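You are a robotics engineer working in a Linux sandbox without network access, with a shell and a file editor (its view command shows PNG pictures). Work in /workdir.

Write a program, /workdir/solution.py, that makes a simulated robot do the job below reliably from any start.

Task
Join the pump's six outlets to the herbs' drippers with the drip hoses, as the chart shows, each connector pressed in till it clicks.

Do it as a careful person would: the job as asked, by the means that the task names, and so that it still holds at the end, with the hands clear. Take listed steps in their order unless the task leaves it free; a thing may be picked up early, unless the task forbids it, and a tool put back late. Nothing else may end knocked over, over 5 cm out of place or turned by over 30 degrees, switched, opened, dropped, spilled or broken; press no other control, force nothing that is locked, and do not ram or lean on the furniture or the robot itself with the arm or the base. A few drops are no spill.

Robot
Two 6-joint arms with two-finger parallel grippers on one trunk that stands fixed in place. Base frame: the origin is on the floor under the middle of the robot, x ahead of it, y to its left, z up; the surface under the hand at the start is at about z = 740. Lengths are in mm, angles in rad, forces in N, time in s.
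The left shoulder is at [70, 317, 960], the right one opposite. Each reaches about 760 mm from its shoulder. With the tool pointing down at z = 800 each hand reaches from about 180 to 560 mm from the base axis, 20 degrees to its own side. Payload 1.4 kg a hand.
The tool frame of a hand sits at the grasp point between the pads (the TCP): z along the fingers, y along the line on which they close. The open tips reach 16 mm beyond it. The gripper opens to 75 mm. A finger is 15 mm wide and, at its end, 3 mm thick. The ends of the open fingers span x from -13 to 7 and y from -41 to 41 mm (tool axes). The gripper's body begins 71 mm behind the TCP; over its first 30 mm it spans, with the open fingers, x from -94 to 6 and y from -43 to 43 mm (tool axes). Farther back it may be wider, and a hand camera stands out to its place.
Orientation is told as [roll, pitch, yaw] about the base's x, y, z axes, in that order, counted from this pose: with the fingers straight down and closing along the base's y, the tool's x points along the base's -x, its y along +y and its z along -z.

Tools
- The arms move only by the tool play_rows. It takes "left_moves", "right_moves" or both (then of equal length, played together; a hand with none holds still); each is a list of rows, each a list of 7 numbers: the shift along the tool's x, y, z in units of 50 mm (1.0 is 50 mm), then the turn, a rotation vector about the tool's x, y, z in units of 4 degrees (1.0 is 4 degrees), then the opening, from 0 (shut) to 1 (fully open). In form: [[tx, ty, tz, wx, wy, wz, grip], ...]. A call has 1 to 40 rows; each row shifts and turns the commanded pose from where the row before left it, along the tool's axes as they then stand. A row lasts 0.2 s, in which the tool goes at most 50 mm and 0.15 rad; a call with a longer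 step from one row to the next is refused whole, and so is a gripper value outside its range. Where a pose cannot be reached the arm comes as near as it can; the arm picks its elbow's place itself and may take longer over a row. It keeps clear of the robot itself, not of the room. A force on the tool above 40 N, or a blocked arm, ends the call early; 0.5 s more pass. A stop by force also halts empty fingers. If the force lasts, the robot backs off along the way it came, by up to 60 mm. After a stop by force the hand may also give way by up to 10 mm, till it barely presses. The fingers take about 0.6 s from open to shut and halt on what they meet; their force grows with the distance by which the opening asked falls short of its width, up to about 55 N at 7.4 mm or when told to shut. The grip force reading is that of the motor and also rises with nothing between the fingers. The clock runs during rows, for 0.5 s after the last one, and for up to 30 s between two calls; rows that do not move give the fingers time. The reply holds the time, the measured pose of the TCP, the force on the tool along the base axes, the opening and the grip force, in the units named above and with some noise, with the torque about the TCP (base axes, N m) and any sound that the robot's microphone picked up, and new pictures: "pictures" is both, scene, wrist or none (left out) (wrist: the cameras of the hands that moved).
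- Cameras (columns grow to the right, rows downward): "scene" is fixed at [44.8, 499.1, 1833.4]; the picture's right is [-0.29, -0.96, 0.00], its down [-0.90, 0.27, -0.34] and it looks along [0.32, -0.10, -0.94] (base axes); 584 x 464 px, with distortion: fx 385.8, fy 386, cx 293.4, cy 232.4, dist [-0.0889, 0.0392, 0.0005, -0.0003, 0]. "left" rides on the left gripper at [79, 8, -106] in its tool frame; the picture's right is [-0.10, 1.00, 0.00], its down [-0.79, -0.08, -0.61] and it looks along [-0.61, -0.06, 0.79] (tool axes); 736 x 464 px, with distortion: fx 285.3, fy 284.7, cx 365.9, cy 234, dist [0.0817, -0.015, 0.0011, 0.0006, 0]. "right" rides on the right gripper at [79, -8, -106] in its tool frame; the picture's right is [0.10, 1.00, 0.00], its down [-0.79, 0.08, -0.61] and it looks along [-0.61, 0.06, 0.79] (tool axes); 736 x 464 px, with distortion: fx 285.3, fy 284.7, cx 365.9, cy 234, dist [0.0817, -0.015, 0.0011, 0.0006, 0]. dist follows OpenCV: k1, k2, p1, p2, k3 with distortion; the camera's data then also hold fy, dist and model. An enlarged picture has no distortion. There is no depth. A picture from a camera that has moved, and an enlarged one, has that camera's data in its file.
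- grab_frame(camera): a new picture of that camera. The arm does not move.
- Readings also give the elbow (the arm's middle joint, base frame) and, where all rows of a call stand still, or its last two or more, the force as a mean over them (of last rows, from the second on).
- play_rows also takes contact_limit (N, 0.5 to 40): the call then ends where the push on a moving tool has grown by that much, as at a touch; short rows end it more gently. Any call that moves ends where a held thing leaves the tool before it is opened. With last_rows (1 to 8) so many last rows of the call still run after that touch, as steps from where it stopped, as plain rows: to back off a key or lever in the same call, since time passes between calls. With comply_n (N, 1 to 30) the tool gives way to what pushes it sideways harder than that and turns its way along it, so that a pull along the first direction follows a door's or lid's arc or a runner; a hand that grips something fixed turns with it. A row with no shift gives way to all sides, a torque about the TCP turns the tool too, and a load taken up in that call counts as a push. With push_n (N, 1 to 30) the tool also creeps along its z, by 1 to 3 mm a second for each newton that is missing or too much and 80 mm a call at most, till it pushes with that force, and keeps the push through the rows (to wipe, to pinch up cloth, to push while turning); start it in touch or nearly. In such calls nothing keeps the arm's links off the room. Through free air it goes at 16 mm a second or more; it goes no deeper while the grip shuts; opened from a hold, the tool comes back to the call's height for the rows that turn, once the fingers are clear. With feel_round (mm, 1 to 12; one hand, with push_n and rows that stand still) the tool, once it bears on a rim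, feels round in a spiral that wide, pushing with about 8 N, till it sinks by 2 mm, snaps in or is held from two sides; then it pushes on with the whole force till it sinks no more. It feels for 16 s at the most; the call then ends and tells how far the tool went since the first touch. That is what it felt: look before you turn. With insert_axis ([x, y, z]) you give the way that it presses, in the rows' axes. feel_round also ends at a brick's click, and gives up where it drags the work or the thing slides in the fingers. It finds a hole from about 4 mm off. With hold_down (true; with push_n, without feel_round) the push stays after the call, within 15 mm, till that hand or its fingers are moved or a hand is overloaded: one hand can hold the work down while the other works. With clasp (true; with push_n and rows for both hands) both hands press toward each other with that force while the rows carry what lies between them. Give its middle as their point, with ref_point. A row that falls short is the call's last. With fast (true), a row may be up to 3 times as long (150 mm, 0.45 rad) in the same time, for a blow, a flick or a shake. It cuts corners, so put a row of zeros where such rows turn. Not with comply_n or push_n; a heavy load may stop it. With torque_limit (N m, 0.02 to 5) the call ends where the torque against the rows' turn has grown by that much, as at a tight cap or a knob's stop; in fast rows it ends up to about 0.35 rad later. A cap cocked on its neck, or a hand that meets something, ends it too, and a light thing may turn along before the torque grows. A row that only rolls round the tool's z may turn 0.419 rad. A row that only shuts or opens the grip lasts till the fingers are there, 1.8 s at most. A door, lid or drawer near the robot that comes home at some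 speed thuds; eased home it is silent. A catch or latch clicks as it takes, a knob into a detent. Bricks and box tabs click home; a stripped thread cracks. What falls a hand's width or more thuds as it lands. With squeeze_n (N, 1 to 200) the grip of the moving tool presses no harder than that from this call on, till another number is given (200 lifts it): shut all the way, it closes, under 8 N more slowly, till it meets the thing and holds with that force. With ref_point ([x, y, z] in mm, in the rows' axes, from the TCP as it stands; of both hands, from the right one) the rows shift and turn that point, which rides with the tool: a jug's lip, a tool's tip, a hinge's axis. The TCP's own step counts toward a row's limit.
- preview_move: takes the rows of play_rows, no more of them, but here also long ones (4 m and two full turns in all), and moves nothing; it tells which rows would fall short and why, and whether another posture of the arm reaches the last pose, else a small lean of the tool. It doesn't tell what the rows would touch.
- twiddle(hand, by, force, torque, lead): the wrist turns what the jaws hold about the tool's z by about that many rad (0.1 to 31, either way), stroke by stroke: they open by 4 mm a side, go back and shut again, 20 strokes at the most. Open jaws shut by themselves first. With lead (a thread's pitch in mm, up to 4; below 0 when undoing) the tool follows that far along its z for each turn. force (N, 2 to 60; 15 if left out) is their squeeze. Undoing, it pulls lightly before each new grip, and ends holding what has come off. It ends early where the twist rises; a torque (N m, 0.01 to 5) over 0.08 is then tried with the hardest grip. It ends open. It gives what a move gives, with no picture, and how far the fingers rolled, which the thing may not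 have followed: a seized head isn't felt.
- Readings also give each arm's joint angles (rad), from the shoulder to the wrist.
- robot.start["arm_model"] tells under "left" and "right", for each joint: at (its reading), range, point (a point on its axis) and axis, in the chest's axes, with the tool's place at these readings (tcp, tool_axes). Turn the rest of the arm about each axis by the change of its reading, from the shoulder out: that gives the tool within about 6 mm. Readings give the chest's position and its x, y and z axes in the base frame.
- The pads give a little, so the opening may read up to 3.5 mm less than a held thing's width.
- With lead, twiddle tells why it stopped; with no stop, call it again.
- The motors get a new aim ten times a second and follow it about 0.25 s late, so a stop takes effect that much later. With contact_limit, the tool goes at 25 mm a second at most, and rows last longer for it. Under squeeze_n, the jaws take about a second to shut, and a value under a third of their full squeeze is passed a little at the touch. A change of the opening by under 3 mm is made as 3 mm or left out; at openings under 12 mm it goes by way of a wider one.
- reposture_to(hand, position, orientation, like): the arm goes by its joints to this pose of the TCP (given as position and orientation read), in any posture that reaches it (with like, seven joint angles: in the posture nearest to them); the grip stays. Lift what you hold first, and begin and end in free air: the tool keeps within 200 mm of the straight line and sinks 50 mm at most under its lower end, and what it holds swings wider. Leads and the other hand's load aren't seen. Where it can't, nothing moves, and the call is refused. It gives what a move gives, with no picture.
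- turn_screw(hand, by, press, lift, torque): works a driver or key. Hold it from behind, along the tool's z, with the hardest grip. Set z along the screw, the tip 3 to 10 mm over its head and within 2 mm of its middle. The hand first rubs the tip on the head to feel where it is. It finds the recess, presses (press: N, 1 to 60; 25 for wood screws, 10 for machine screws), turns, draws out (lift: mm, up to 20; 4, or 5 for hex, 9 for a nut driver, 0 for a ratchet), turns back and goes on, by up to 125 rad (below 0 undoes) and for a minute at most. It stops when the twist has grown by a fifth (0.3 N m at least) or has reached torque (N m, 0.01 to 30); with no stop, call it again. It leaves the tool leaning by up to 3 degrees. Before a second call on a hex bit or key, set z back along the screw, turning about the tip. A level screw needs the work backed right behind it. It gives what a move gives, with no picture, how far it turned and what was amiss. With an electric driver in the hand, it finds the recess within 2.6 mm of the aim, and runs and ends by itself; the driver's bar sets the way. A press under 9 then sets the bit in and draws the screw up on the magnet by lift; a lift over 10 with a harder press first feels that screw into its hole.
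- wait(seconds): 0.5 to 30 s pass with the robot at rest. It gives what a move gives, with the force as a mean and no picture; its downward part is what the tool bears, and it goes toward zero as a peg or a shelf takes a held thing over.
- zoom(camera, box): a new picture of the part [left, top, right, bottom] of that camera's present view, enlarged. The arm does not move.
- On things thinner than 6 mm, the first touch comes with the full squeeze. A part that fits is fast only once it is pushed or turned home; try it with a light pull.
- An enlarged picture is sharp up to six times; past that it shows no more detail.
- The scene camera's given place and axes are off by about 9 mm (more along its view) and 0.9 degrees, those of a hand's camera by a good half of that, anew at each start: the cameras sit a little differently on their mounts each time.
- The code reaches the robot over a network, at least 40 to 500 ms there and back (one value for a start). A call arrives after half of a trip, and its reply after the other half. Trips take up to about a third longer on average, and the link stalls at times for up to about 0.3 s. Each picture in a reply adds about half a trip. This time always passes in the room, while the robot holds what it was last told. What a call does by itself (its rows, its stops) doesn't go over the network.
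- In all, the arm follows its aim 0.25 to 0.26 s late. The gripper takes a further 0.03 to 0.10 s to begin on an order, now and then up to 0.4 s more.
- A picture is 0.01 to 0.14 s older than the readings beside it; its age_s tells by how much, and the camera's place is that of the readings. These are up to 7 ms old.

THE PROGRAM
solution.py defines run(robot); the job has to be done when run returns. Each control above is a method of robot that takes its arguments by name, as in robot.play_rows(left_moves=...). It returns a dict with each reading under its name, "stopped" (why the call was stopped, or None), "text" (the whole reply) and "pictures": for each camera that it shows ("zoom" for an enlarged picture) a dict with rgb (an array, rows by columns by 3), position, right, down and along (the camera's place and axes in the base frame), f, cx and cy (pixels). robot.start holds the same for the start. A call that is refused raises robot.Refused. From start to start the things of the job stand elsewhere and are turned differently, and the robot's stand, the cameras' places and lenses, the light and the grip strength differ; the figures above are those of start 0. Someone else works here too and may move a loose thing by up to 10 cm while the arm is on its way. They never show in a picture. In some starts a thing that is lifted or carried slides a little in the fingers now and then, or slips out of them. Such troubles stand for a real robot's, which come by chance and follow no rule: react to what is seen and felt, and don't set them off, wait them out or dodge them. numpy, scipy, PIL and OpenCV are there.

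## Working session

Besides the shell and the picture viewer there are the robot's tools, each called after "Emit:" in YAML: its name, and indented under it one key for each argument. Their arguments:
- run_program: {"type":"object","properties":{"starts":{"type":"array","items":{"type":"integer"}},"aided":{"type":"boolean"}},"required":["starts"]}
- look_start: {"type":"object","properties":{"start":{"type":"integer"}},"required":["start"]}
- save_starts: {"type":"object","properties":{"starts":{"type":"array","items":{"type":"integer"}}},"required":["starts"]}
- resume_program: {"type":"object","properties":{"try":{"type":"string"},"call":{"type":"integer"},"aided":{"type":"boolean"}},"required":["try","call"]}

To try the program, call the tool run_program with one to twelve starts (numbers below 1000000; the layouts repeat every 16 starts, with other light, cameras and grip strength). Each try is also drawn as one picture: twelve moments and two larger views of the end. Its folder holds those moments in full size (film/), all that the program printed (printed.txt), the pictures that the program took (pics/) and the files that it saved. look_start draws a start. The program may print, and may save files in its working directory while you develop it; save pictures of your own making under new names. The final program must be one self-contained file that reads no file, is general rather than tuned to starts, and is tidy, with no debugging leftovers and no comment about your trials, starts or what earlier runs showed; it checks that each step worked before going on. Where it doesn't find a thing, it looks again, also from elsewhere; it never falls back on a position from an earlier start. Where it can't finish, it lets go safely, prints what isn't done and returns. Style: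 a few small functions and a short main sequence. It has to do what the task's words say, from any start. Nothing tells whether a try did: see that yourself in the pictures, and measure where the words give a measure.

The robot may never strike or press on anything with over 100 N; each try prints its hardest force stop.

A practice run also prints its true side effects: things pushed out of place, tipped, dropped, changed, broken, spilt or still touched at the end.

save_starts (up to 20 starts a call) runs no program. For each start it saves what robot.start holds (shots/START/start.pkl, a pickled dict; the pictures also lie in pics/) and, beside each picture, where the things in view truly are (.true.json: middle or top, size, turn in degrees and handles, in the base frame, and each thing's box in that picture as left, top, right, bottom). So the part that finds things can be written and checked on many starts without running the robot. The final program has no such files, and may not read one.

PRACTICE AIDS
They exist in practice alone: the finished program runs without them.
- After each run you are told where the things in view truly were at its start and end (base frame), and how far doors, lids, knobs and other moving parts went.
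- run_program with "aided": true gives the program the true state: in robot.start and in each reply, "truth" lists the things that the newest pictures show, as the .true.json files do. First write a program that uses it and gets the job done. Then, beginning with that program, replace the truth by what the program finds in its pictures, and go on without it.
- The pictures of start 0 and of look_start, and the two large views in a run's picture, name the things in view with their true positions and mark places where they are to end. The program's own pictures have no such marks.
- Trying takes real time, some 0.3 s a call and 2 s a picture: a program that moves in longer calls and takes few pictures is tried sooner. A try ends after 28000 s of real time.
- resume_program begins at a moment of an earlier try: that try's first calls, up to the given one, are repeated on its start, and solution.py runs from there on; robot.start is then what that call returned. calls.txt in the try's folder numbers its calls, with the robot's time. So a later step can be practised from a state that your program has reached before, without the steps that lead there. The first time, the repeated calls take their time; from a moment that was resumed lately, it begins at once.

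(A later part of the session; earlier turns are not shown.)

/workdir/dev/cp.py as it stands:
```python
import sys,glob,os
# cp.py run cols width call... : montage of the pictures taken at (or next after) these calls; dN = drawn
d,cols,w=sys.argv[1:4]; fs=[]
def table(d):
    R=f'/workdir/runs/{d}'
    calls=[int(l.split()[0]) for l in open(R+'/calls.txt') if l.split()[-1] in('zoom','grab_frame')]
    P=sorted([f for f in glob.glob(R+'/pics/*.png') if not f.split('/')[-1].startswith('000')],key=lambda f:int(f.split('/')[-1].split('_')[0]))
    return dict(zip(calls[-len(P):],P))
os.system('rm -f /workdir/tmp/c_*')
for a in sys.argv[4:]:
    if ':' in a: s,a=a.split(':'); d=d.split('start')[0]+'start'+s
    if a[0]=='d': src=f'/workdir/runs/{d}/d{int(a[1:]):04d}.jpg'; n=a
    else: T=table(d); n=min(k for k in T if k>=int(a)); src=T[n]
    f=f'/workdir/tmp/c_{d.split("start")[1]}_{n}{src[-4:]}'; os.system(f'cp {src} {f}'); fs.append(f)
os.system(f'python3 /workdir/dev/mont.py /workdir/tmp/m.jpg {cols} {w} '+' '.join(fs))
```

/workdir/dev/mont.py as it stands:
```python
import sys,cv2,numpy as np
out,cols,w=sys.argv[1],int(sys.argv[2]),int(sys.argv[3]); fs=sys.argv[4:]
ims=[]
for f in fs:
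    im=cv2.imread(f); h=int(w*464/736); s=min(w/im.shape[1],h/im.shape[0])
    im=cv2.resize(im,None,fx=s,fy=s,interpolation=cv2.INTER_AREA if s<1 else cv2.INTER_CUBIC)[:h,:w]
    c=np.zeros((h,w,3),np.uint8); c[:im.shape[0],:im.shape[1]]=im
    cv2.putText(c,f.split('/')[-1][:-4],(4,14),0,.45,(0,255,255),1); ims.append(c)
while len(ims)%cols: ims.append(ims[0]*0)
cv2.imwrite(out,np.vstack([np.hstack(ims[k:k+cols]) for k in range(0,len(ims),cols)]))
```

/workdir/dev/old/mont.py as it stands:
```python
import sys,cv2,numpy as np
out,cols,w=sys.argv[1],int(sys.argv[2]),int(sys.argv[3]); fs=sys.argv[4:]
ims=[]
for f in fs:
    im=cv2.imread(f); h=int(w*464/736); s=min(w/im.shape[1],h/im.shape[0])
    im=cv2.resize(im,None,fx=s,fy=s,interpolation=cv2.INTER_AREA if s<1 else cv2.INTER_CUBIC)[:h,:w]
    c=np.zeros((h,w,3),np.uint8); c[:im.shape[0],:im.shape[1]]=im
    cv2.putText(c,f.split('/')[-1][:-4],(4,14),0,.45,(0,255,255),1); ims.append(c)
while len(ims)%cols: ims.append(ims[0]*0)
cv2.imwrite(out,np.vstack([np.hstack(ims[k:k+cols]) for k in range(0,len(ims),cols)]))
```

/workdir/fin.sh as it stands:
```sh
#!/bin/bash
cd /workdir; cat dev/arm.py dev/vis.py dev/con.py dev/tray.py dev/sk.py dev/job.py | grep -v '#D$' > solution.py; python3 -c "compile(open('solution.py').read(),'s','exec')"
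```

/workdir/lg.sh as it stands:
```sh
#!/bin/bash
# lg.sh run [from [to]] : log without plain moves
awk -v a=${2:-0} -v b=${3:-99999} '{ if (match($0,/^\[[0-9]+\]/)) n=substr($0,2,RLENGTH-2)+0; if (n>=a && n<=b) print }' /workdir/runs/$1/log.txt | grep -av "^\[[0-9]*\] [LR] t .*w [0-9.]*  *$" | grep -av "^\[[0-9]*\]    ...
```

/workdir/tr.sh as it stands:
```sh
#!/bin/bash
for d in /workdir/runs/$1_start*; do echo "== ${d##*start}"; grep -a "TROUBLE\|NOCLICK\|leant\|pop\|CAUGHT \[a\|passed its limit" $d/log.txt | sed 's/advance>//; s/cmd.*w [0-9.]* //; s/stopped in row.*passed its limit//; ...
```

Emit:
run_program:
  starts: [200,201,202,203,204,205,206,207,208,209,212,214]
  aided: false

```text
start 200: the program ran to its end; ended at 1593 s after 997 calls; force stops 0; side effects: none; picture: runs/045_start200/film.png
truly, at the start (base frame, mm): drip hose middle [355.0, -112.0, 742.0]; hose connector middle [263.0, -88.0, 747.0], turned 62.0 degrees; hose connector middle [281.0, -52.0, 747.0], turned -115.0 degrees; drip hose middle [295.0, 661.0, 742.0]; hose connector middle [315.0, 755.0, 747.0], turned -27.0 degrees; hose connector middle [352.0, 738.0, 747.0], turned 158.0 degrees; drip hose middle [419.0, 673.0, 742.0]; hose connector middle [403.0, 768.0, 747.0], turned -5.0 degrees; hose connector middle [443.0, 766.0, 747.0], turned -180.0 degrees; drip hose middle [510.0, 678.0, 742.0]; hose connector middle [482.0, 770.0, 747.0], turned 2.0 degrees; hose connector middle [522.0, 773.0, 747.0], turned -173.0 degrees; drip hose middle [500.0, 23.0, 742.0]; hose connector middle [414.0, -19.0, 747.0], turned 101.0 degrees; hose connector middle [405.0, 20.0, 747.0], turned -74.0 degrees; drip hose middle [431.0, -120.0, 744.0]
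truly, at the end (base frame, mm): drip hose middle [382.0, 411.0, 842.0]; hose connector middle [320.0, 455.0, 808.0], turned 85.0 degrees; hose connector middle [391.0, 447.0, 833.0], turned -38.0 degrees; drip hose middle [332.0, 227.0, 861.0]; hose connector middle [367.0, 185.0, 833.0], turned -14.0 degrees; hose connector middle [308.0, 335.0, 808.0], turned -103.0 degrees; drip hose middle [345.0, 315.0, 881.0]; hose connector middle [379.0, 316.0, 833.0], turned -14.0 degrees; hose connector middle [313.0, 375.0, 807.0], turned -97.0 degrees; drip hose middle [374.0, 220.0, 844.0]; hose connector middle [301.0, 256.0, 807.0], turned 79.0 degrees; hose connector middle [373.0, 250.0, 833.0], turned -14.0 degrees; drip hose middle [395.0, 451.0, 837.0]; hose connector middle [316.0, 415.0, 807.0], turned 146.0 degrees; hose connector middle [397.0, 513.0, 833.0], turned -28.0 degrees; drip hose middle [381.0, 315.0, 832.0]

start 201: the program ran to its end; ended at 1787 s after 983 calls; force stops 0; side effects: none; picture: runs/045_start201/film.png
truly, at the start (base frame, mm): drip hose middle [402.0, -16.0, 742.0]; hose connector middle [308.0, -35.0, 747.0], turned 87.0 degrees; hose connector middle [308.0, 5.0, 747.0], turned -88.0 degrees; drip hose middle [289.0, 716.0, 742.0]; hose connector middle [265.0, 809.0, 747.0], turned 0.0 degrees; hose connector middle [305.0, 811.0, 747.0], turned -175.0 degrees; drip hose middle [352.0, 725.0, 742.0]; hose connector middle [340.0, 820.0, 747.0], turned -8.0 degrees; hose connector middle [380.0, 816.0, 747.0], turned 177.0 degrees; drip hose middle [448.0, 715.0, 742.0]; hose connector middle [430.0, 808.0, 747.0], turned -3.0 degrees; hose connector middle [471.0, 808.0, 747.0], turned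 -179.0 degrees; drip hose middle [456.0, 39.0, 742.0]; hose connector middle [363.0, 61.0, 747.0], turned 63.0 degrees; hose connector middle [380.0, 97.0, 747.0], turned -113.0 degrees; drip hose middle [319.0, -90.0, 742.0]
truly, at the end (base frame, mm): drip hose middle [323.0, 471.0, 845.0]; hose connector middle [249.0, 492.0, 807.0], turned 118.0 degrees; hose connector middle [320.0, 497.0, 834.0], turned -12.0 degrees; drip hose middle [293.0, 349.0, 835.0]; hose connector middle [255.0, 412.0, 807.0], turned 41.0 degrees; hose connector middle [330.0, 365.0, 833.0], turned -28.0 degrees; drip hose middle [341.0, 278.0, 838.0]; hose connector middle [264.0, 293.0, 807.0], turned 107.0 degrees; hose connector middle [335.0, 299.0, 833.0], turned -24.0 degrees; drip hose middle [297.0, 305.0, 890.0]; hose connector middle [340.0, 234.0, 834.0], turned -26.0 degrees; hose connector middle [257.0, 373.0, 807.0], turned -106.0 degrees; drip hose middle [327.0, 494.0, 849.0]; hose connector middle [315.0, 563.0, 833.0], turned -35.0 degrees; hose connector middle [252.0, 453.0, 807.0], turned -11.0 degrees; drip hose middle [337.0, 364.0, 857.0]

start 202: the program ran to its end; ended at 1316 s after 965 calls; force stops 1, the hardest at 40 N; side effects: none; picture: runs/045_start202/film.png
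truly, at the start (base frame, mm): drip hose middle [367.0, -82.0, 745.0]; hose connector middle [276.0, -115.0, 747.0], turned 93.0 degrees; hose connector middle [273.0, -75.0, 747.0], turned 95.0 degrees; drip hose middle [356.0, 638.0, 742.0]; hose connector middle [320.0, 727.0, 747.0], turned 8.0 degrees; hose connector middle [360.0, 734.0, 747.0], turned -167.0 degrees; drip hose middle [430.0, 661.0, 742.0]; hose connector middle [404.0, 753.0, 747.0], turned 1.0 degrees; hose connector middle [445.0, 756.0, 747.0], turned -174.0 degrees; drip hose middle [507.0, 678.0, 742.0]; hose connector middle [486.0, 771.0, 747.0], turned -2.0 degrees; hose connector middle [527.0, 771.0, 747.0], turned -177.0 degrees; drip hose middle [410.0, -57.0, 743.0]; hose connector middle [322.0, -18.0, 747.0], turned 50.0 degrees; hose connector middle [346.0, 14.0, 747.0], turned -125.0 degrees; drip hose middle [469.0, -134.0, 743.0]
truly, at the end (base frame, mm): drip hose middle [391.0, 363.0, 847.0]; hose connector middle [316.0, 391.0, 807.0], turned 96.0 degrees; hose connector middle [388.0, 389.0, 833.0], turned -31.0 degrees; drip hose middle [377.0, 247.0, 858.0]; hose connector middle [315.0, 311.0, 807.0], turned 72.0 degrees; hose connector middle [386.0, 257.0, 833.0], turned -21.0 degrees; drip hose middle [387.0, 161.0, 845.0]; hose connector middle [314.0, 191.0, 807.0], turned 96.0 degrees; hose connector middle [385.0, 191.0, 833.0], turned -30.0 degrees; drip hose middle [350.0, 202.0, 889.0]; hose connector middle [384.0, 125.0, 833.0], turned -12.0 degrees; hose connector middle [314.0, 271.0, 808.0], turned -103.0 degrees; drip hose middle [396.0, 389.0, 854.0]; hose connector middle [389.0, 455.0, 833.0], turned -18.0 degrees; hose connector middle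 [316.0, 351.0, 807.0], turned -25.0 degrees; drip hose middle [394.0, 258.0, 853.0]

start 203: the program ran to its end; ended at 1386 s after 955 calls; force stops 0; side effects: none; picture: runs/045_start203/film.png
truly, at the start (base frame, mm): drip hose middle [529.0, -53.0, 743.0]; hose connector middle [472.0, -134.0, 747.0], turned 126.0 degrees; hose connector middle [435.0, -80.0, 751.0], turned -87.0 degrees; drip hose middle [290.0, 665.0, 742.0]; hose connector middle [312.0, 758.0, 747.0], turned -28.0 degrees; hose connector middle [348.0, 740.0, 747.0], turned 157.0 degrees; drip hose middle [414.0, 649.0, 742.0]; hose connector middle [400.0, 744.0, 747.0], turned -6.0 degrees; drip hose middle [498.0, 665.0, 742.0]; drip hose middle [492.0, 51.0, 742.0]; hose connector middle [407.0, 6.0, 747.0], turned 104.0 degrees; hose connector middle [396.0, 44.0, 747.0], turned -72.0 degrees; drip hose middle [403.0, -70.0, 743.0]; hose connector middle [321.0, -122.0, 747.0], turned 110.0 degrees; hose connector middle [307.0, -84.0, 747.0], turned 110.0 degrees; herb watering set middle [352.0, 331.0, 781.0], turned -86.0 degrees
truly, at the end (base frame, mm): drip hose middle [378.0, 407.0, 846.0]; hose connector middle [369.0, 432.0, 833.0], turned -33.0 degrees; hose connector middle [298.0, 427.0, 807.0], turned -77.0 degrees; drip hose middle [380.0, 195.0, 845.0]; hose connector middle [383.0, 234.0, 834.0], turned -25.0 degrees; drip hose middle [369.0, 288.0, 848.0]; hose connector middle [303.0, 348.0, 807.0], turned 70.0 degrees; hose connector middle [378.0, 300.0, 833.0], turned -12.0 degrees; drip hose middle [344.0, 240.0, 886.0]; hose connector middle [305.0, 308.0, 807.0], turned -105.0 degrees; drip hose middle [376.0, 427.0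, 851.0]; hose connector middle [364.0, 497.0, 833.0], turned -34.0 degrees; hose connector middle [300.0, 388.0, 807.0], turned -10.0 degrees; drip hose middle [381.0, 300.0, 827.0]; hose connector middle [308.0, 267.0, 807.0], turned 128.0 degrees; hose connector middle [374.0, 366.0, 833.0], turned -18.0 degrees

start 204: the program ran to its end; ended at 1703 s after 1031 calls; force stops 0; side effects: none; picture: runs/045_start204/film.png
truly, at the start (base frame, mm): drip hose middle [502.0, -115.0, 742.0]; hose connector middle [408.0, -135.0, 747.0], turned 88.0 degrees; hose connector middle [408.0, -95.0, 747.0], turned -88.0 degrees; drip hose middle [388.0, 601.0, 742.0]; hose connector middle [377.0, 696.0, 747.0], turned -8.0 degrees; hose connector middle [417.0, 692.0, 747.0], turned 177.0 degrees; drip hose middle [467.0, 625.0, 742.0]; hose connector middle [458.0, 720.0, 747.0], turned -9.0 degrees; hose connector middle [498.0, 715.0, 747.0], turned 176.0 degrees; drip hose middle [548.0, 613.0, 742.0]; hose connector middle [528.0, 706.0, 747.0], turned -2.0 degrees; hose connector middle [568.0, 706.0, 747.0], turned -178.0 degrees; drip hose middle [545.0, 17.0, 742.0]; hose connector middle [452.0, -6.0, 747.0], turned 90.0 degrees; hose connector middle [451.0, 34.0, 747.0], turned -86.0 degrees; drip hose middle [502.0, -183.0, 742.0]
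truly, at the end (base frame, mm): drip hose middle [419.0, 250.0, 830.0]; hose connector middle [346.0, 224.0, 807.0], turned 125.0 degrees; hose connector middle [417.0, 319.0, 833.0], turned -29.0 degrees; drip hose middle [377.0, 253.0, 861.0]; hose connector middle [418.0, 253.0, 834.0], turned -13.0 degrees; hose connector middle [345.0, 305.0, 807.0], turned -107.0 degrees; drip hose middle [429.0, 166.0, 849.0]; hose connector middle [419.0, 187.0, 833.0], turned -27.0 degrees; hose connector middle [347.0, 184.0, 807.0], turned -75.0 degrees; drip hose middle [388.0, 200.0, 888.0]; hose connector middle [420.0, 121.0, 833.0], turned -11.0 degrees; hose connector middle [345.0, 264.0, 807.0], turned -108.0 degrees; drip hose middle [424.0, 388.0, 854.0]; hose connector middle [414.0, 451.0, 833.0], turned -21.0 degrees; hose connector middle [344.0, 345.0, 807.0], turned -27.0 degrees; drip hose middle [426.0, 370.0, 856.0]

start 205: the program ran to its end; ended at 1498 s after 980 calls; force stops 0; side effects: none; picture: runs/045_start205/film.png
truly, at the start (base frame, mm): drip hose middle [513.0, -68.0, 743.0]; hose connector middle [420.0, -91.0, 747.0], turned 38.0 degrees; hose connector middle [420.0, -51.0, 747.0], turned -40.0 degrees; drip hose middle [340.0, 670.0, 742.0]; hose connector middle [323.0, 764.0, 747.0], turned -4.0 degrees; hose connector middle [363.0, 763.0, 747.0], turned -179.0 degrees; drip hose middle [427.0, 659.0, 742.0]; hose connector middle [405.0, 752.0, 747.0], turned -1.0 degrees; hose connector middle [445.0, 753.0, 747.0], turned -176.0 degrees; drip hose middle [500.0, 678.0, 742.0]; hose connector middle [476.0, 771.0, 747.0], turned 0.0 degrees; hose connector middle [517.0, 772.0, 747.0], turned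 -176.0 degrees; drip hose middle [440.0, -11.0, 744.0]; hose connector middle [348.0, 17.0, 747.0], turned -119.0 degrees; hose connector middle [368.0, 52.0, 747.0], turned -114.0 degrees; drip hose middle [381.0, -103.0, 742.0]
truly, at the end (base frame, mm): drip hose middle [375.0, 312.0, 850.0]; hose connector middle [364.0, 375.0, 833.0], turned -18.0 degrees; hose connector middle [297.0, 279.0, 807.0], turned -7.0 degrees; drip hose middle [359.0, 298.0, 854.0]; hose connector middle [293.0, 359.0, 807.0], turned 50.0 degrees; hose connector middle [367.0, 310.0, 833.0], turned -19.0 degrees; drip hose middle [374.0, 213.0, 845.0]; hose connector middle [298.0, 239.0, 807.0], turned 87.0 degrees; hose connector middle [370.0, 244.0, 833.0], turned -19.0 degrees; drip hose middle [331.0, 249.0, 889.0]; hose connector middle [373.0, 178.0, 833.0], turned -28.0 degrees; hose connector middle [294.0, 319.0, 808.0], turned -105.0 degrees; drip hose middle [365.0, 416.0, 845.0]; hose connector middle [289.0, 439.0, 807.0], turned 114.0 degrees; hose connector middle [361.0, 442.0, 833.0], turned -29.0 degrees; drip hose middle [368.0, 440.0, 848.0]

start 206: the program ran to its end; ended at 1447 s after 962 calls; force stops 0; side effects: none; picture: runs/045_start206/film.png
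truly, at the start (base frame, mm): drip hose middle [452.0, -63.0, 744.0]; hose connector middle [358.0, -85.0, 747.0], turned 75.0 degrees; hose connector middle [358.0, -45.0, 747.0], turned -43.0 degrees; drip hose middle [359.0, 640.0, 742.0]; hose connector middle [321.0, 728.0, 747.0], turned 9.0 degrees; hose connector middle [361.0, 737.0, 747.0], turned -166.0 degrees; drip hose middle [416.0, 677.0, 742.0]; hose connector middle [397.0, 772.0, 747.0], turned -4.0 degrees; hose connector middle [437.0, 770.0, 747.0], turned -177.0 degrees; drip hose middle [498.0, 663.0, 742.0]; hose connector middle [478.0, 756.0, 747.0], turned -2.0 degrees; hose connector middle [518.0, 756.0, 747.0], turned -178.0 degrees; drip hose middle [394.0, -14.0, 743.0]; hose connector middle [301.0, 12.0, 747.0], turned 58.0 degrees; hose connector middle [321.0, 47.0, 747.0], turned -101.0 degrees; drip hose middle [452.0, -133.0, 742.0]
truly, at the end (base frame, mm): drip hose middle [391.0, 422.0, 845.0]; hose connector middle [313.0, 440.0, 807.0], turned 98.0 degrees; hose connector middle [385.0, 443.0, 834.0], turned -25.0 degrees; drip hose middle [350.0, 248.0, 884.0]; hose connector middle [318.0, 320.0, 807.0], turned 53.0 degrees; hose connector middle [397.0, 179.0, 833.0], turned -17.0 degrees; drip hose middle [381.0, 301.0, 841.0]; hose connector middle [317.0, 360.0, 808.0], turned 71.0 degrees; hose connector middle [391.0, 311.0, 834.0], turned -29.0 degrees; drip hose middle [397.0, 215.0, 845.0]; hose connector middle [322.0, 240.0, 807.0], turned 107.0 degrees; hose connector middle [394.0, 245.0, 834.0], turned -27.0 degrees; drip hose middle [393.0, 443.0, 848.0]; hose connector middle [382.0, 508.0, 833.0], turned -17.0 degrees; hose connector middle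 [315.0, 400.0, 807.0], turned -9.0 degrees; drip hose middle [391.0, 310.0, 830.0]

start 207: the program ran to its end; ended at 1454 s after 975 calls; force stops 0; side effects: none; picture: runs/045_start207/film.png
truly, at the start (base frame, mm): drip hose middle [383.0, -74.0, 742.0]; hose connector middle [289.0, -89.0, 747.0], turned 85.0 degrees; hose connector middle [291.0, -49.0, 747.0], turned -91.0 degrees; drip hose middle [354.0, 678.0, 742.0]; hose connector middle [326.0, 769.0, 747.0], turned 3.0 degrees; hose connector middle [367.0, 772.0, 747.0], turned -173.0 degrees; drip hose middle [434.0, 680.0, 742.0]; hose connector middle [406.0, 771.0, 747.0], turned 3.0 degrees; hose connector middle [446.0, 775.0, 747.0], turned -172.0 degrees; drip hose middle [505.0, 668.0, 742.0]; hose connector middle [487.0, 761.0, 747.0], turned -3.0 degrees; hose connector middle [527.0, 761.0, 747.0], turned -179.0 degrees; drip hose middle [456.0, -11.0, 742.0]; hose connector middle [364.0, 16.0, 747.0], turned 59.0 degrees; hose connector middle [384.0, 52.0, 747.0], turned -116.0 degrees; drip hose middle [503.0, -178.0, 742.0]
truly, at the end (base frame, mm): drip hose middle [382.0, 400.0, 845.0]; hose connector middle [308.0, 430.0, 807.0], turned 94.0 degrees; hose connector middle [380.0, 425.0, 833.0], turned -32.0 degrees; drip hose middle [342.0, 284.0, 868.0]; hose connector middle [373.0, 293.0, 833.0], turned -17.0 degrees; hose connector middle [304.0, 350.0, 807.0], turned -96.0 degrees; drip hose middle [369.0, 198.0, 844.0]; hose connector middle [297.0, 230.0, 807.0], turned 97.0 degrees; hose connector middle [369.0, 227.0, 833.0], turned -15.0 degrees; drip hose middle [335.0, 241.0, 888.0]; hose connector middle [365.0, 161.0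, 833.0], turned -14.0 degrees; hose connector middle [301.0, 310.0, 807.0], turned -104.0 degrees; drip hose middle [386.0, 422.0, 848.0]; hose connector middle [384.0, 491.0, 833.0], turned -38.0 degrees; hose connector middle [306.0, 390.0, 807.0], turned -11.0 degrees; drip hose middle [373.0, 292.0, 830.0]

start 208: the program ran to its end; ended at 1475 s after 978 calls; force stops 0; side effects: none; picture: runs/045_start208/film.png
truly, at the start (base frame, mm): drip hose middle [376.0, -34.0, 743.0]; hose connector middle [292.0, -78.0, 747.0], turned 93.0 degrees; hose connector middle [281.0, -40.0, 747.0], turned -72.0 degrees; drip hose middle [314.0, 666.0, 742.0]; hose connector middle [318.0, 762.0, 747.0], turned -16.0 degrees; hose connector middle [357.0, 752.0, 747.0], turned 168.0 degrees; drip hose middle [398.0, 678.0, 742.0]; hose connector middle [401.0, 773.0, 747.0], turned -17.0 degrees; hose connector middle [440.0, 763.0, 747.0], turned 168.0 degrees; drip hose middle [505.0, 661.0, 742.0]; hose connector middle [486.0, 754.0, 747.0], turned -3.0 degrees; hose connector middle [526.0, 754.0, 747.0], turned -178.0 degrees; drip hose middle [444.0, -8.0, 743.0]; hose connector middle [356.0, 28.0, 747.0], turned 48.0 degrees; hose connector middle [379.0, 62.0, 747.0], turned -81.0 degrees; drip hose middle [515.0, -126.0, 742.0]
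truly, at the end (base frame, mm): drip hose middle [385.0, 313.0, 837.0]; hose connector middle [313.0, 271.0, 807.0], turned -174.0 degrees; hose connector middle [390.0, 361.0, 834.0], turned 143.0 degrees; drip hose middle [334.0, 220.0, 871.0]; hose connector middle [315.0, 312.0, 807.0], turned 69.0 degrees; hose connector middle [380.0, 164.0, 833.0], turned -14.0 degrees; drip hose middle [350.0, 290.0, 876.0]; hose connector middle [387.0, 295.0, 833.0], turned -17.0 degrees; hose connector middle [318.0, 352.0, 807.0], turned -100.0 degrees; drip hose middle [390.0, 204.0, 844.0]; hose connector middle [383.0, 229.0, 833.0], turned -12.0 degrees; hose connector middle [312.0, 232.0, 807.0], turned -58.0 degrees; drip hose middle [400.0, 424.0, 851.0]; hose connector middle [397.0, 493.0, 833.0], turned -24.0 degrees; hose connector middle [320.0, 392.0, 808.0], turned -8.0 degrees; drip hose middle [400.0, 402.0, 843.0]

start 209: the program ran to its end; ended at 1552 s after 1012 calls; force stops 0; side effects: none; picture: runs/045_start209/film.png
truly, at the start (base frame, mm): drip hose middle [499.0, -119.0, 744.0]; hose connector middle [406.0, -120.0, 748.0], turned 54.0 degrees; hose connector middle [408.0, -95.0, 747.0], turned 74.0 degrees; drip hose middle [387.0, 600.0, 742.0]; hose connector middle [377.0, 695.0, 747.0], turned -9.0 degrees; hose connector middle [417.0, 691.0, 747.0], turned 176.0 degrees; drip hose middle [476.0, 627.0, 742.0]; hose connector middle [455.0, 720.0, 747.0], turned -1.0 degrees; hose connector middle [495.0, 721.0, 747.0], turned -177.0 degrees; drip hose middle [570.0, 619.0, 742.0]; hose connector middle [540.0, 709.0, 747.0], turned 4.0 degrees; hose connector middle [580.0, 714.0, 747.0], turned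 -171.0 degrees; drip hose middle [520.0, -33.0, 742.0]; hose connector middle [425.0, -45.0, 747.0], turned 83.0 degrees; hose connector middle [429.0, -5.0, 747.0], turned -93.0 degrees; drip hose middle [440.0, -155.0, 743.0]
truly, at the end (base frame, mm): drip hose middle [425.0, 356.0, 847.0]; hose connector middle [409.0, 422.0, 833.0], turned -24.0 degrees; hose connector middle [350.0, 310.0, 807.0], turned -9.0 degrees; drip hose middle [423.0, 216.0, 838.0]; hose connector middle [355.0, 270.0, 807.0], turned 70.0 degrees; hose connector middle [433.0, 226.0, 833.0], turned -25.0 degrees; drip hose middle [436.0, 123.0, 840.0]; hose connector middle [369.0, 151.0, 807.0], turned 130.0 degrees; hose connector middle [440.0, 160.0, 833.0], turned -15.0 degrees; drip hose middle [400.0, 136.0, 865.0]; hose connector middle [359.0, 230.0, 807.0], turned 75.0 degrees; hose connector middle [448.0, 95.0, 833.0], turned -15.0 degrees; drip hose middle [423.0, 335.0, 846.0]; hose connector middle [346.0, 349.0, 807.0], turned 123.0 degrees; hose connector middle [417.0, 357.0, 834.0], turned -30.0 degrees; drip hose middle [431.0, 222.0, 829.0]

start 212: the program ran to its end; ended at 1430 s after 1045 calls; force stops 0; side effects: none; picture: runs/045_start212/film.png
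truly, at the start (base frame, mm): drip hose middle [349.0, -40.0, 743.0]; hose connector middle [253.0, -49.0, 747.0], turned 80.0 degrees; hose connector middle [260.0, -9.0, 747.0], turned 53.0 degrees; drip hose middle [341.0, 655.0, 742.0]; hose connector middle [336.0, 751.0, 747.0], turned -12.0 degrees; hose connector middle [376.0, 744.0, 747.0], turned 173.0 degrees; drip hose middle [430.0, 663.0, 742.0]; hose connector middle [410.0, 756.0, 747.0], turned -2.0 degrees; hose connector middle [450.0, 756.0, 747.0], turned -178.0 degrees; drip hose middle [498.0, 663.0, 742.0]; hose connector middle [478.0, 756.0, 747.0], turned -2.0 degrees; hose connector middle [518.0, 756.0, 747.0], turned -178.0 degrees; drip hose middle [522.0, 37.0, 742.0]; hose connector middle [427.0, 25.0, 747.0], turned 84.0 degrees; hose connector middle [430.0, 65.0, 747.0], turned -93.0 degrees; drip hose middle [435.0, -43.0, 743.0]
truly, at the end (base frame, mm): drip hose middle [380.0, 427.0, 846.0]; hose connector middle [378.0, 450.0, 833.0], turned -35.0 degrees; hose connector middle [306.0, 452.0, 807.0], turned -79.0 degrees; drip hose middle [368.0, 213.0, 843.0]; hose connector middle [301.0, 252.0, 807.0], turned 59.0 degrees; hose connector middle [373.0, 252.0, 833.0], turned -25.0 degrees; drip hose middle [362.0, 299.0, 855.0]; hose connector middle [304.0, 372.0, 807.0], turned 45.0 degrees; hose connector middle [374.0, 318.0, 833.0], turned -22.0 degrees; drip hose middle [332.0, 257.0, 888.0]; hose connector middle [302.0, 332.0, 807.0], turned 24.0 degrees; hose connector middle [371.0, 186.0, 833.0], turned -14.0 degrees; drip hose middle [384.0, 447.0, 851.0]; hose connector middle [380.0, 515.0, 833.0], turned -36.0 degrees; hose connector middle [305.0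, 412.0, 807.0], turned -6.0 degrees; drip hose middle [380.0, 318.0, 849.0]

start 214: the program ran to its end; ended at 2080 s after 1419 calls; force stops 1, the hardest at 40 N; side effects: none; picture: runs/045_start214/film.png
truly, at the start (base frame, mm): drip hose middle [323.0, -15.0, 742.0]; hose connector middle [240.0, -62.0, 747.0], turned 105.0 degrees; hose connector middle [228.0, -24.0, 747.0], turned -70.0 degrees; drip hose middle [303.0, 720.0, 742.0]; hose connector middle [278.0, 812.0, 747.0], turned 1.0 degrees; hose connector middle [318.0, 814.0, 747.0], turned -174.0 degrees; drip hose middle [382.0, 723.0, 743.0]; hose connector middle [358.0, 815.0, 747.0], turned -1.0 degrees; hose connector middle [398.0, 817.0, 747.0], turned -168.0 degrees; drip hose middle [436.0, 726.0, 743.0]; hose connector middle [442.0, 821.0, 747.0], turned 163.0 degrees; hose connector middle [480.0, 810.0, 747.0], turned 168.0 degrees; drip hose middle [460.0, 132.0, 742.0]; hose connector middle [379.0, 82.0, 747.0], turned 107.0 degrees; hose connector middle [365.0, 120.0, 747.0], turned -68.0 degrees; drip hose middle [412.0, -69.0, 742.0]
truly, at the end (base frame, mm): drip hose middle [324.0, 357.0, 830.0]; hose connector middle [252.0, 336.0, 807.0], turned 146.0 degrees; hose connector middle [328.0, 426.0, 833.0], turned -33.0 degrees; drip hose middle [267.0, 285.0, 869.0]; hose connector middle [253.0, 376.0, 807.0], turned 49.0 degrees; hose connector middle [320.0, 229.0, 833.0], turned -11.0 degrees; drip hose middle [315.0, 351.0, 840.0]; hose connector middle [255.0, 416.0, 807.0], turned 35.0 degrees; hose connector middle [325.0, 361.0, 833.0], turned -14.0 degrees; drip hose middle [316.0, 282.0, 833.0]; hose connector middle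 [323.0, 295.0, 834.0], turned -120.0 degrees; hose connector middle [250.0, 297.0, 807.0], turned 101.0 degrees; drip hose middle [337.0, 491.0, 848.0]; hose connector middle [333.0, 558.0, 834.0], turned -33.0 degrees; hose connector middle [257.0, 456.0, 807.0], turned -6.0 degrees; drip hose middle [333.0, 470.0, 844.0]
```

```bash
cd /workdir; cp solution.py dev/old/sol045_debug.py; mkdir -p dev/old/v45; cp dev/{arm,vis,con,tray,sk,job,dbg}.py dev/old/v45/; ./fin.sh; cp solution.py dev/old/sol045_clean.py; ./tr.sh 045; for d in runs/045_*; do echo $d $(grep -ac JOINED $d/log.txt) $(cat $d/printed.txt); done; ls runs/045_start200/film
```

```text
== 200
[955] TROUBLE the right hand fell short hand_over>route>play
== 201
2 [744] TROUBLE a socket is not to be seen plug_first_end>plug_in>find_hole>hover
== 202
[311] R t 410.7 2 (right hand): the force on the tool passed its limit at 40 N (the readings are from after the stop); the command
== 203
[244] L t 365.3 7  ['the left forearm leant on something, up to 4 N']
== 204
== 205
== 206
[327] TROUBLE a connector is not where it was hand_over>take_rear>track
== 207
[262] L t 381.8 2  ['the left forearm leant on something, up to 4 N']
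== 208
[948] TROUBLE the right hand fell short hand_over>route>play
== 209
== 212
== 214
2 [870] TROUBLE a socket is not to be seen plug_first_end>plug_in>find_hole>hover
[905] L t 1300.3 21 (left hand): the force on the tool passed its limit at 40 N (the readings are from after the stop); the comman
[906] TROUBLE  at 40 N  plug_first_end>plug_in>seat>wiggle>route>play
[924] L t 1327.6 6  ['heard: pop']
[955] TROUBLE the right hand fell short take_second_end>together>play
2 [967] TROUBLE a socket is not to be seen plug_first_end>plug_in>find_hole>hover
3 [1005] TROUBLE the second end does not lie free take_second_end
[1172] TROUBLE the left hand fell short take_second_end>line>route>play
runs/045_start200 6
runs/045_start201 6
runs/045_start202 6
runs/045_start203 6
runs/045_start204 6
runs/045_start205 6
runs/045_start206 6
runs/045_start207 6
runs/045_start208 6
runs/045_start209 6
runs/045_start212 6
runs/045_start214 6
00_0s.png
01_49s.png
02_100s.png
03_162s.png
04_252s.png
05_392s.png
06_544s.png
07_707s.png
08_875s.png
09_1083s.png
10_1335s.png
11_1593s.png
```

View /workdir/runs/045_start214/film.png

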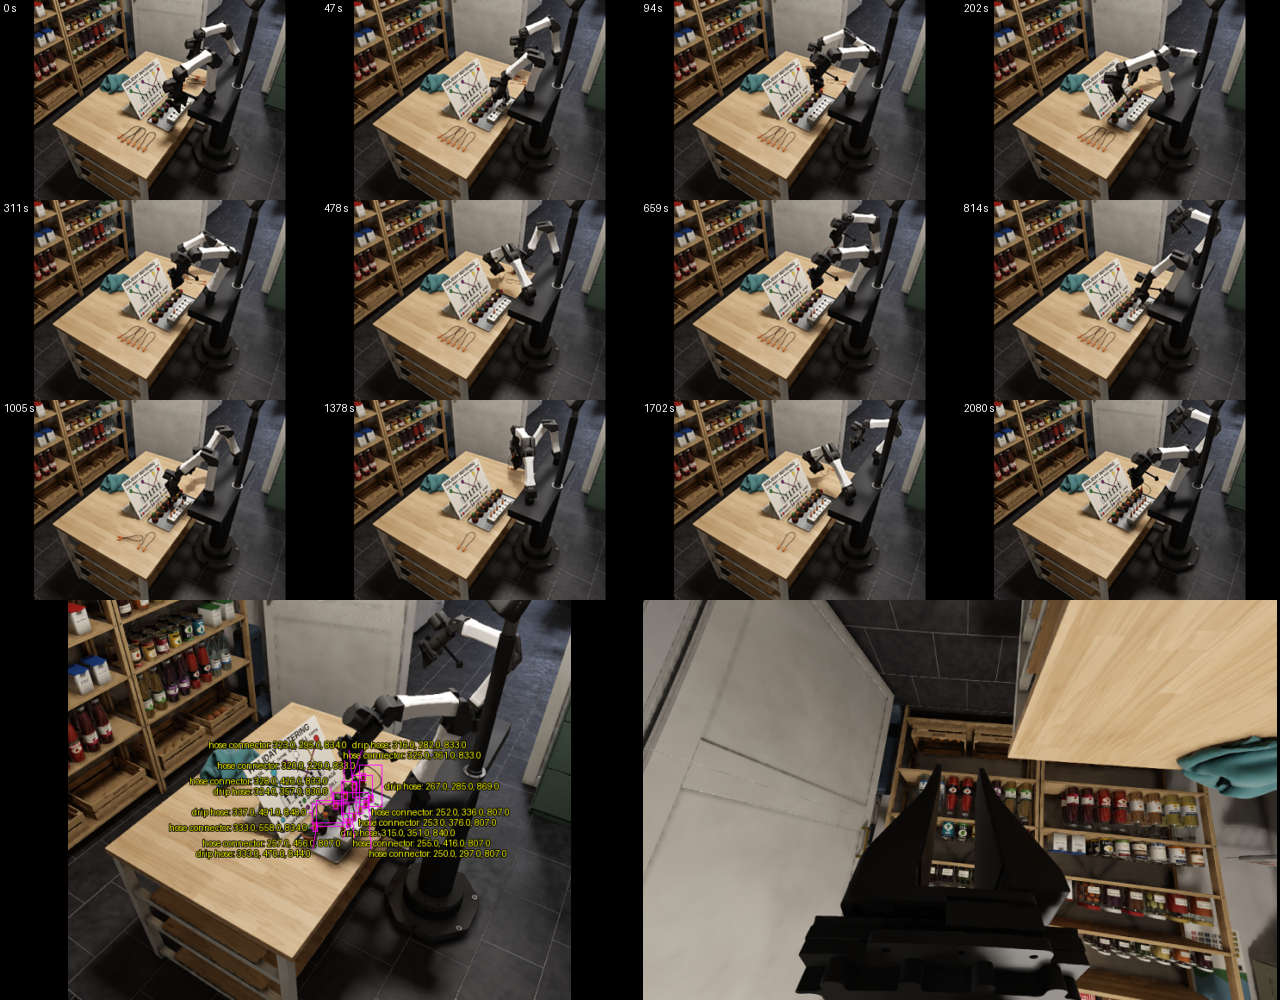

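```bash
cd /workdir && f(){ awk -v a=$2 -v b=$3 '{ if (match($0,/^\[[0-9]+\]/)) n=substr($0,2,RLENGTH-2)+0; if (n>=a && n<=b) print }' runs/045_start$1/log.txt | sed 's/array//g; s/  */ /g' | cut -c1-190; echo; }; f 203 238 247; f 207 254 265; grep -a "leant" runs/04[23]_*/log.txt | cut -c1-200; grep -a "pump" runs/045_start20[37]/log.txt | cut -c1-110; f 214 899 926
```

```text
[238] L t 359.3 6 cmd [416.3 -61.5 845. ] err [0.7 0.1 0.4] [-0.2 -0. -0. ] F [-3.5 1.8 0. ] w 12.9 
[239] seen (([284.01, -39.72, 748.32]), ([-1. , -0.09, 0.01])) 0.0008471386 []
[240] L t 360.8 2 cmd [430.6 -41. 855. ] err [-0.2 -0.7 0.5] [-0.3 -0.1 -0.1] F [ 3.7 -1.4 -0.2] w 12.9 
[241] seen (([284.02, -39.69, 748.3 ]), ([-1. , -0.09, 0.01])) 0.00050043926 [(264, 0)]
[242] L t 362.4 2 cmd [445. -20.5 865. ] err [-0.8 -0.7 0.5] [-0.5 0. 0.1] F [-4.5 0.9 0.4] w 12.9 
[243] seen (([292.84, -41.31, 748.95]), ([-0.91, -0.42, -0.01])) 0.0023327686 [(255, 0), (222, 0)]
[244] L t 365.3 7 cmd [463.2 78. 865. ] err [-0.4 -0.9 -1.5] [-0.2 0.4 0.1] F [ 4. -0.6 0.5] w 12.9 ['the left forearm leant on something, up to 4 N']
[245] seen (([360.06, 22.79, 746.8 ]), ([-0.65, -0.76, -0.03])) 0.0 [(239, 0), (195, 0)]
[246] R t 368.6 10 cmd [346.5 6.9 827.8] err [-1.3 -0.9 -0.8] [-0.1 0.2 0.3] F [-0.1 -2.8 0.9] w 25.8 
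[247] fit [375.54 27.3 740.09] [-0.65 -0.76 -0.04] moved [15.47 4.51 -6.71] 0.95

[254] L t 359.8 2 cmd [ 330. -16.5 1070. ] err [ 2.1 0.4 -1.2] [-0. -0. 0.3] F [ 3.9 -1.9 0.6] w 12.9 
[255] landing (([ 345. , -146.51, 740. ]), 55) False
[256] L t 369.5 40 cmd [339.2 -98.2 885.1] err [ 0.6 1.3 -0.4] [-0. -0.2 -0.4] F [-3.7 4.2 -1. ] w 12.9 
[257] L t 377.0 34 cmd [ 370.8 -109.6 860. ] err [-0.7 1. -0.3] [ 0. -0.4 -0.2] F [0.3 0.1 0. ] w 12.9 
[258] L t 378.9 6 cmd [413.8 -48.2 845. ] err [-0.2 0.3 -0.6] [ 0.1 -0.4 0.1] F [-3.1 0.7 0.9] w 12.9 
[259] seen (([ 312.64, -152.09, 737.85]), ([-0.96, -0.27, -0.03])) 0.001688002 []
[260] L t 380.3 2 cmd [428.2 -27.7 855. ] err [-0.8 0.8 0.2] [-0.1 -0.1 0.2] F [-3.4 0.5 0.4] w 12.9 
[261] seen (([ 315.52, -149.72, 733.31]), ([-0.97, -0.23, 0.08])) 0.00046984814 []
[262] L t 381.8 2 cmd [442.5 -7.3 865. ] err [-0.2 -0.8 1.1] [-0.2 -0.2 0.1] F [-5.8 1.2 0.7] w 12.9 ['the left forearm leant on something, up to 4 N']
[263] seen (([ 340.33, -132.66, 731.41]), ([-0.9 , -0.42, 0.09])) 0.00062515686 []
[264] R t 384.2 7 cmd [ 321.4 -141.6 812.4] err [ 0.3 -0. -2.2] [0.1 0.1 0.4] F [0.5 0.4 1. ] w 25.9 
[265] fit [ 368.83 -141.02 730.11] [-0.91 -0.42 0.04] moved [28.5 -8.35 -1.29] 0.91

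runs/042_start47/log.txt:[305] L t 584.7 2 cmd [442.5  -5.9 865. ] err [-0.2 -2.5  0.7] [-0.5 -0.4 -0. ] F [-5.8  1.6  0.6] w 12.7  ['the left forearm leant on something, up to 4 N']
runs/045_start203/log.txt:[10] pump [307.11 326.88 794.89] [ 0.79 -4.2   1.73] [array([ 0,  1,  2,  3,  4,  5,
runs/045_start203/log.txt:[12] pump [306.59 329.29 794.01] [ 0.48 -4.15  1.57] [array([ 0,  1,  2,  3,  4,  5,
runs/045_start207/log.txt:[10] pump [312.82 324.45 798.45] [-1.74 -6.25 -2.59] [array([ 0,  1,  2,  3,  4,  5,
runs/045_start207/log.txt:[12] pump [309.34 324.44 793.13] [-2.   -5.75 -2.69] [array([ 0,  1,  2,  3,  4,  5,
[899] L t 1291.4 1 cmd [321.4 292.5 844.8] err [0. 0.9 1.1] [ 0.1 -0.1 -0.3] F [-1. 0.2 5.9] w 12.8 
[900] L t 1292.5 2 cmd [316.6 292.7 842.2] err [4.2 1.4 1.8] [ 0. -0.9 -0.2] F [-2.1 -0.1 5.7] w 12.8 
[901] L t 1293.4 1 cmd [316.9 292.6 839.7] err [3.9 1.2 2.8] [ 0.2 -0.8 -0.3] F [-1.4 -0.3 13.2] w 12.8 
[901] poke to 8 10.0 [-1.4 -0.3 13.2] 
[903] L t 1295.0 3 cmd [311.4 292.7 837. ] err [9.1 0.9 4.8] [ 0.2 -2.2 -0.4] F [-0.8 1.6 15.9] w 12.8 
[904] L t 1296.1 2 cmd [309.5 292.8 834.5] err [10.7 1.3 6. ] [ 0. -2.6 -0. ] F [-1.7 0.1 17.9] w 12.8 
[904] poke to 16 15.0 [-1.7 0.1 17.9] 
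[905] L t 1300.3 21 cmd [309.5 292.8 834.5] err [12.1 0.8 5.1] [ 0.7 -3. -4. ] F [-3. -0.1 6.9] w 12.8 stopped in row 18 (left hand): the force on the tool passed its limit at 40 N (the read
[906] L t 1301.6 2 cmd [321.6 293.6 839.6] err [-0.2 0.2 -0.8] [-0. 0.3 0.1] F [-1.6 -0.2 1.3] w 21.8 
[906] TROUBLE stopped in row 18 (left hand): the force on the tool passed its limit at 40 N (the readings are from after the stop); the commanded pose is now the measured one advance>plug_fi
[908] R t 1303.2 2 cmd [241.1 135.4 938.8] err [0.2 0.8 1.5] [-0.1 -0.1 0.4] F [ 0. -0.1 0.9] w 25.8 ['heard: thud']
[909] R t 1304.6 4 cmd [228.3 87.5 985.4] err [ 1.9 -0.1 2.1] [-0. 0. 0.1] F [ 0.6 2.7 -0.5] w 25.8 
[910] R t 1308.3 15 cmd [ 325.8 -346.9 1060. ] err [1.9 1. 1.7] [ 0.2 -0.3 0.1] F [-0.6 0.4 -2.5] w 25.8 
[911] L t 1309.6 2 cmd [321.6 293.6 839.6] err [-0.5 0. -0.9] [ 0.1 0.3 -0.2] F [1.4 0.8 0.2] w 25.8 
[912] L t 1311.4 5 cmd [308.2 299.3 927.4] err [-0.8 -1.4 -1.4] [ 0.2 0.4 -0.3] F [-0.9 -0.4 -2. ] w 25.8 
[913] L t 1315.0 14 cmd [ 250.8 490.9 1060. ] err [ 1.8 -2.3 0.2] [ 0.1 0.5 -0.3] F [-0.6 -1.1 -0.3] w 25.8 
[914] L t 1317.7 10 cmd [ 285. 307.4 1010. ] err [ 0.3 0.7 -1.5] [0.2 0.2 0.1] F [-0.6 -0.2 0.2] w 25.8 
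[915] L t 1319.2 4 cmd [275.6 310.5 901.7] err [-0.6 -0.3 -0.2] [0.3 0.2 0.3] F [-0.4 -0.7 1.5] w 35.7 
[916] fit [319.27 290.79 817.76] [-0.11 -0.03 -0.99] moved [-0.29 -3. -0.71] 0.64
[917] L t 1321.2 5 cmd [304.9 299.4 869.4] err [-0.7 0.8 -0.5] [-0.1 0.2 -0.5] F [-2.1 0.5 0.3] w 35.7 
[918] fit [319.69 291.63 821.15] [-0.05 -0.05 -1. ] moved [0.42 0.84 3.39] 0.76
[919] L t 1322.8 3 cmd [317.6 294.1 845.4] err [0.2 0. 0. ] [ 0.1 0.6 -0.2] F [-0.6 -0.6 1.1] w 35.7 
[920] fit [321.68 292.49 819.44] [-0.09 -0.03 -1. ] moved [ 1.99 0.86 -1.71] 0.68
[921] L t 1324.1 1 cmd [320.6 294.5 843.8] err [ 0.2 -0.2 -1.1] [-0.2 0.2 -0.3] F [-1. 0.1 0.4] w 35.7 
[922] fit [321.52 292.73 820.37] [-0.08 -0.03 -1. ] moved [-0.16 0.25 0.93] 0.73
[922] clasp rear (([ 4.12, 0.25, 22.01]), ([0.3 , 0.01, 0.95]))
[923] L t 1325.7 2 cmd [320.6 294.5 843.8] err [ 0.8 -0.2 -0.8] [-0.1 -0. -0.3] F [ 0.2 -0.2 -0.1] w 12.8 
[924] L t 1327.6 6 cmd [320.6 294.5 873.8] err [ 0.2 -0.8 -1.4] [-0.1 0.1 -0.3] F [ 0.9 0. -2.2] w 12.8 ['heard: pop']
[925] R t 1330.7 12 cmd [ 264.4 -219.9 970. ] err [1. 0.3 1.6] [-0.2 0.1 -0.1] F [-0.1 0.4 1. ] w 0.0 
[926] L t 1332.2 4 cmd [320.6 294.5 980. ] err [ 0.4 -1.3 -2. ] [-0. 0.2 -0.4] F [-2.6 0.3 -1.4] w 12.8 
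```

```bash
cd /workdir && W=150 ./lg.sh 045_start214 858 900 | grep -a "socket\|TROUB"; W=150 ./lg.sh 045_start201 730 770 | grep -a "socket\|TROUB"
```

```text
[862] socket [320.99 292.91 816.49] [-0.66 0.15 -0.01] 0.5456122263365977
[864] socket [320.99 292.91 816.49] [-0.12 -0.35 0. ] 0.5662437641299083
[867] socket [320.99 292.91 816.49] [ 0.39 0.62 -0. ] 0.5989432625650314
[870] socket [320.99 292.91 816.49] [ 0.34 3.39 -0.05] 0.41651996989718254
[870] TROUBLE a socket is not to be seen advance>plug_first_end>plug_in>find_hole>hover
[874] socket [320.99 292.91 816.49] [-0.5 0.41 -0.02] 0.5617404322636561
[876] socket [320.99 292.91 816.49] [ 0.04 -0.77 0.01] 0.5556474161103009
[879] socket [320.99 292.91 816.49] [0.39 0.32 0. ] 0.4788166205977918
[882] socket [320.99 292.91 816.49] [ 0.36 1.11 -0.01] 0.4675545377191174
[882] TROUBLE a socket is not to be seen advance>plug_first_end>plug_in>find_hole>hover
[886] socket [320.99 292.91 816.49] [-0.45 0.85 -0.02] 0.5681003442411475
[888] socket [320.99 292.91 816.49] [ 0.32 -0.43 0.01] 0.5665009801722853
[891] socket [320.99 292.91 816.49] [ 0.35 0.55 -0. ] 0.4781010145767479
[894] socket [320.99 292.91 816.49] [ 0.41 0.65 -0. ] 0.6001897633706539
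[736] socket [336.93 298.93 819.91] [1.09 2.16 0.06] 0.4464642659327541
[738] socket [336.93 298.93 819.91] [0.46 0.34 0.03] 0.5152824881736542
[741] socket [336.93 298.93 819.91] [0.7 1.25 0.04] 0.5219430772373581
[744] socket [336.93 298.93 819.91] [ 2.11 -3.4 0.16] 0.42398957386581443
[744] TROUBLE a socket is not to be seen advance>plug_first_end>plug_in>find_hole>hover
[748] socket [336.93 298.93 819.91] [0.67 0. 0.05] 0.5005873629308696
[750] socket [336.93 298.93 819.91] [0.86 4.64 0.03] 0.39197966026957526
[753] socket [336.93 298.93 819.91] [-4.55 5.89 -0.34] 0.4466438068607548
[756] socket [336.93 298.93 819.91] [-2.7 1.17 -0.19] 0.4491616547920193
[756] TROUBLE a socket is not to be seen advance>plug_first_end>plug_in>find_hole>hover
[760] socket [336.93 298.93 819.91] [0.82 0.05 0.05] 0.8658026176828993
[762] socket [337.75 298.99 819.96] [-0.09 0.12 -0.01] 0.4799150262204915
[765] socket [337.75 298.99 819.96] [ 3.62 -2.33 0.26] 0.37178367413781466
[768] socket [337.75 298.99 819.96] [-0.18 0.96 -0.02] 0.9780206874995107
```

```bash
cd /workdir; python3 dev/cp.py 045_start214 4 400 d0862 d0864 d0870 d0894 201:d0736 201:d0738 201:d0760 201:d0768 203:d0245 207:d0263 207:d0259 203:d0243 2>&1 | tail -1; grep -ah "corner" runs/045_*/log.txt | grep -v passes | cut -c1-120
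```

```text
[41] corner [469.56 126.02 740.  ] [  5.12 -56.01   0.  ] 0.94504166
[43] corner [448.76 193.49 740.  ] [32.15 20.42  0.  ] 0.96362066
[41] corner [493.76  77.31 740.  ] [-4.12 37.92  0.  ] 0.97793925
[41] corner [492.23 124.25 740.  ] [-18.11 -34.62   0.  ] 0.8981167
[41] corner [517.71  72.57 740.  ] [14.98  7.61  0.  ] 0.9430624
[41] corner [483.92 139.35 740.  ] [37.84  4.14  0.  ] 0.9417177
[41] corner [484.12 128.22 740.  ] [13.98 25.77  0.  ] 0.9401787
[41] corner [479.63 106.49 740.  ] [ -3.15 -76.06   0.  ] 0.96156734
[43] corner [469.39 105.71 740.  ] [ -5.51 -45.59   0.  ] 0.9320551
[41] corner [551.55  54.79 740.  ] [-49.35 -42.17   0.  ] 0.81368876
[41] corner [490.15 138.56 740.  ] [-10.41 -56.67   0.  ] 0.9585347
[41] corner [419.34 169.71 740.  ] [ 11.61 -17.79   0.  ] 0.95123285
```

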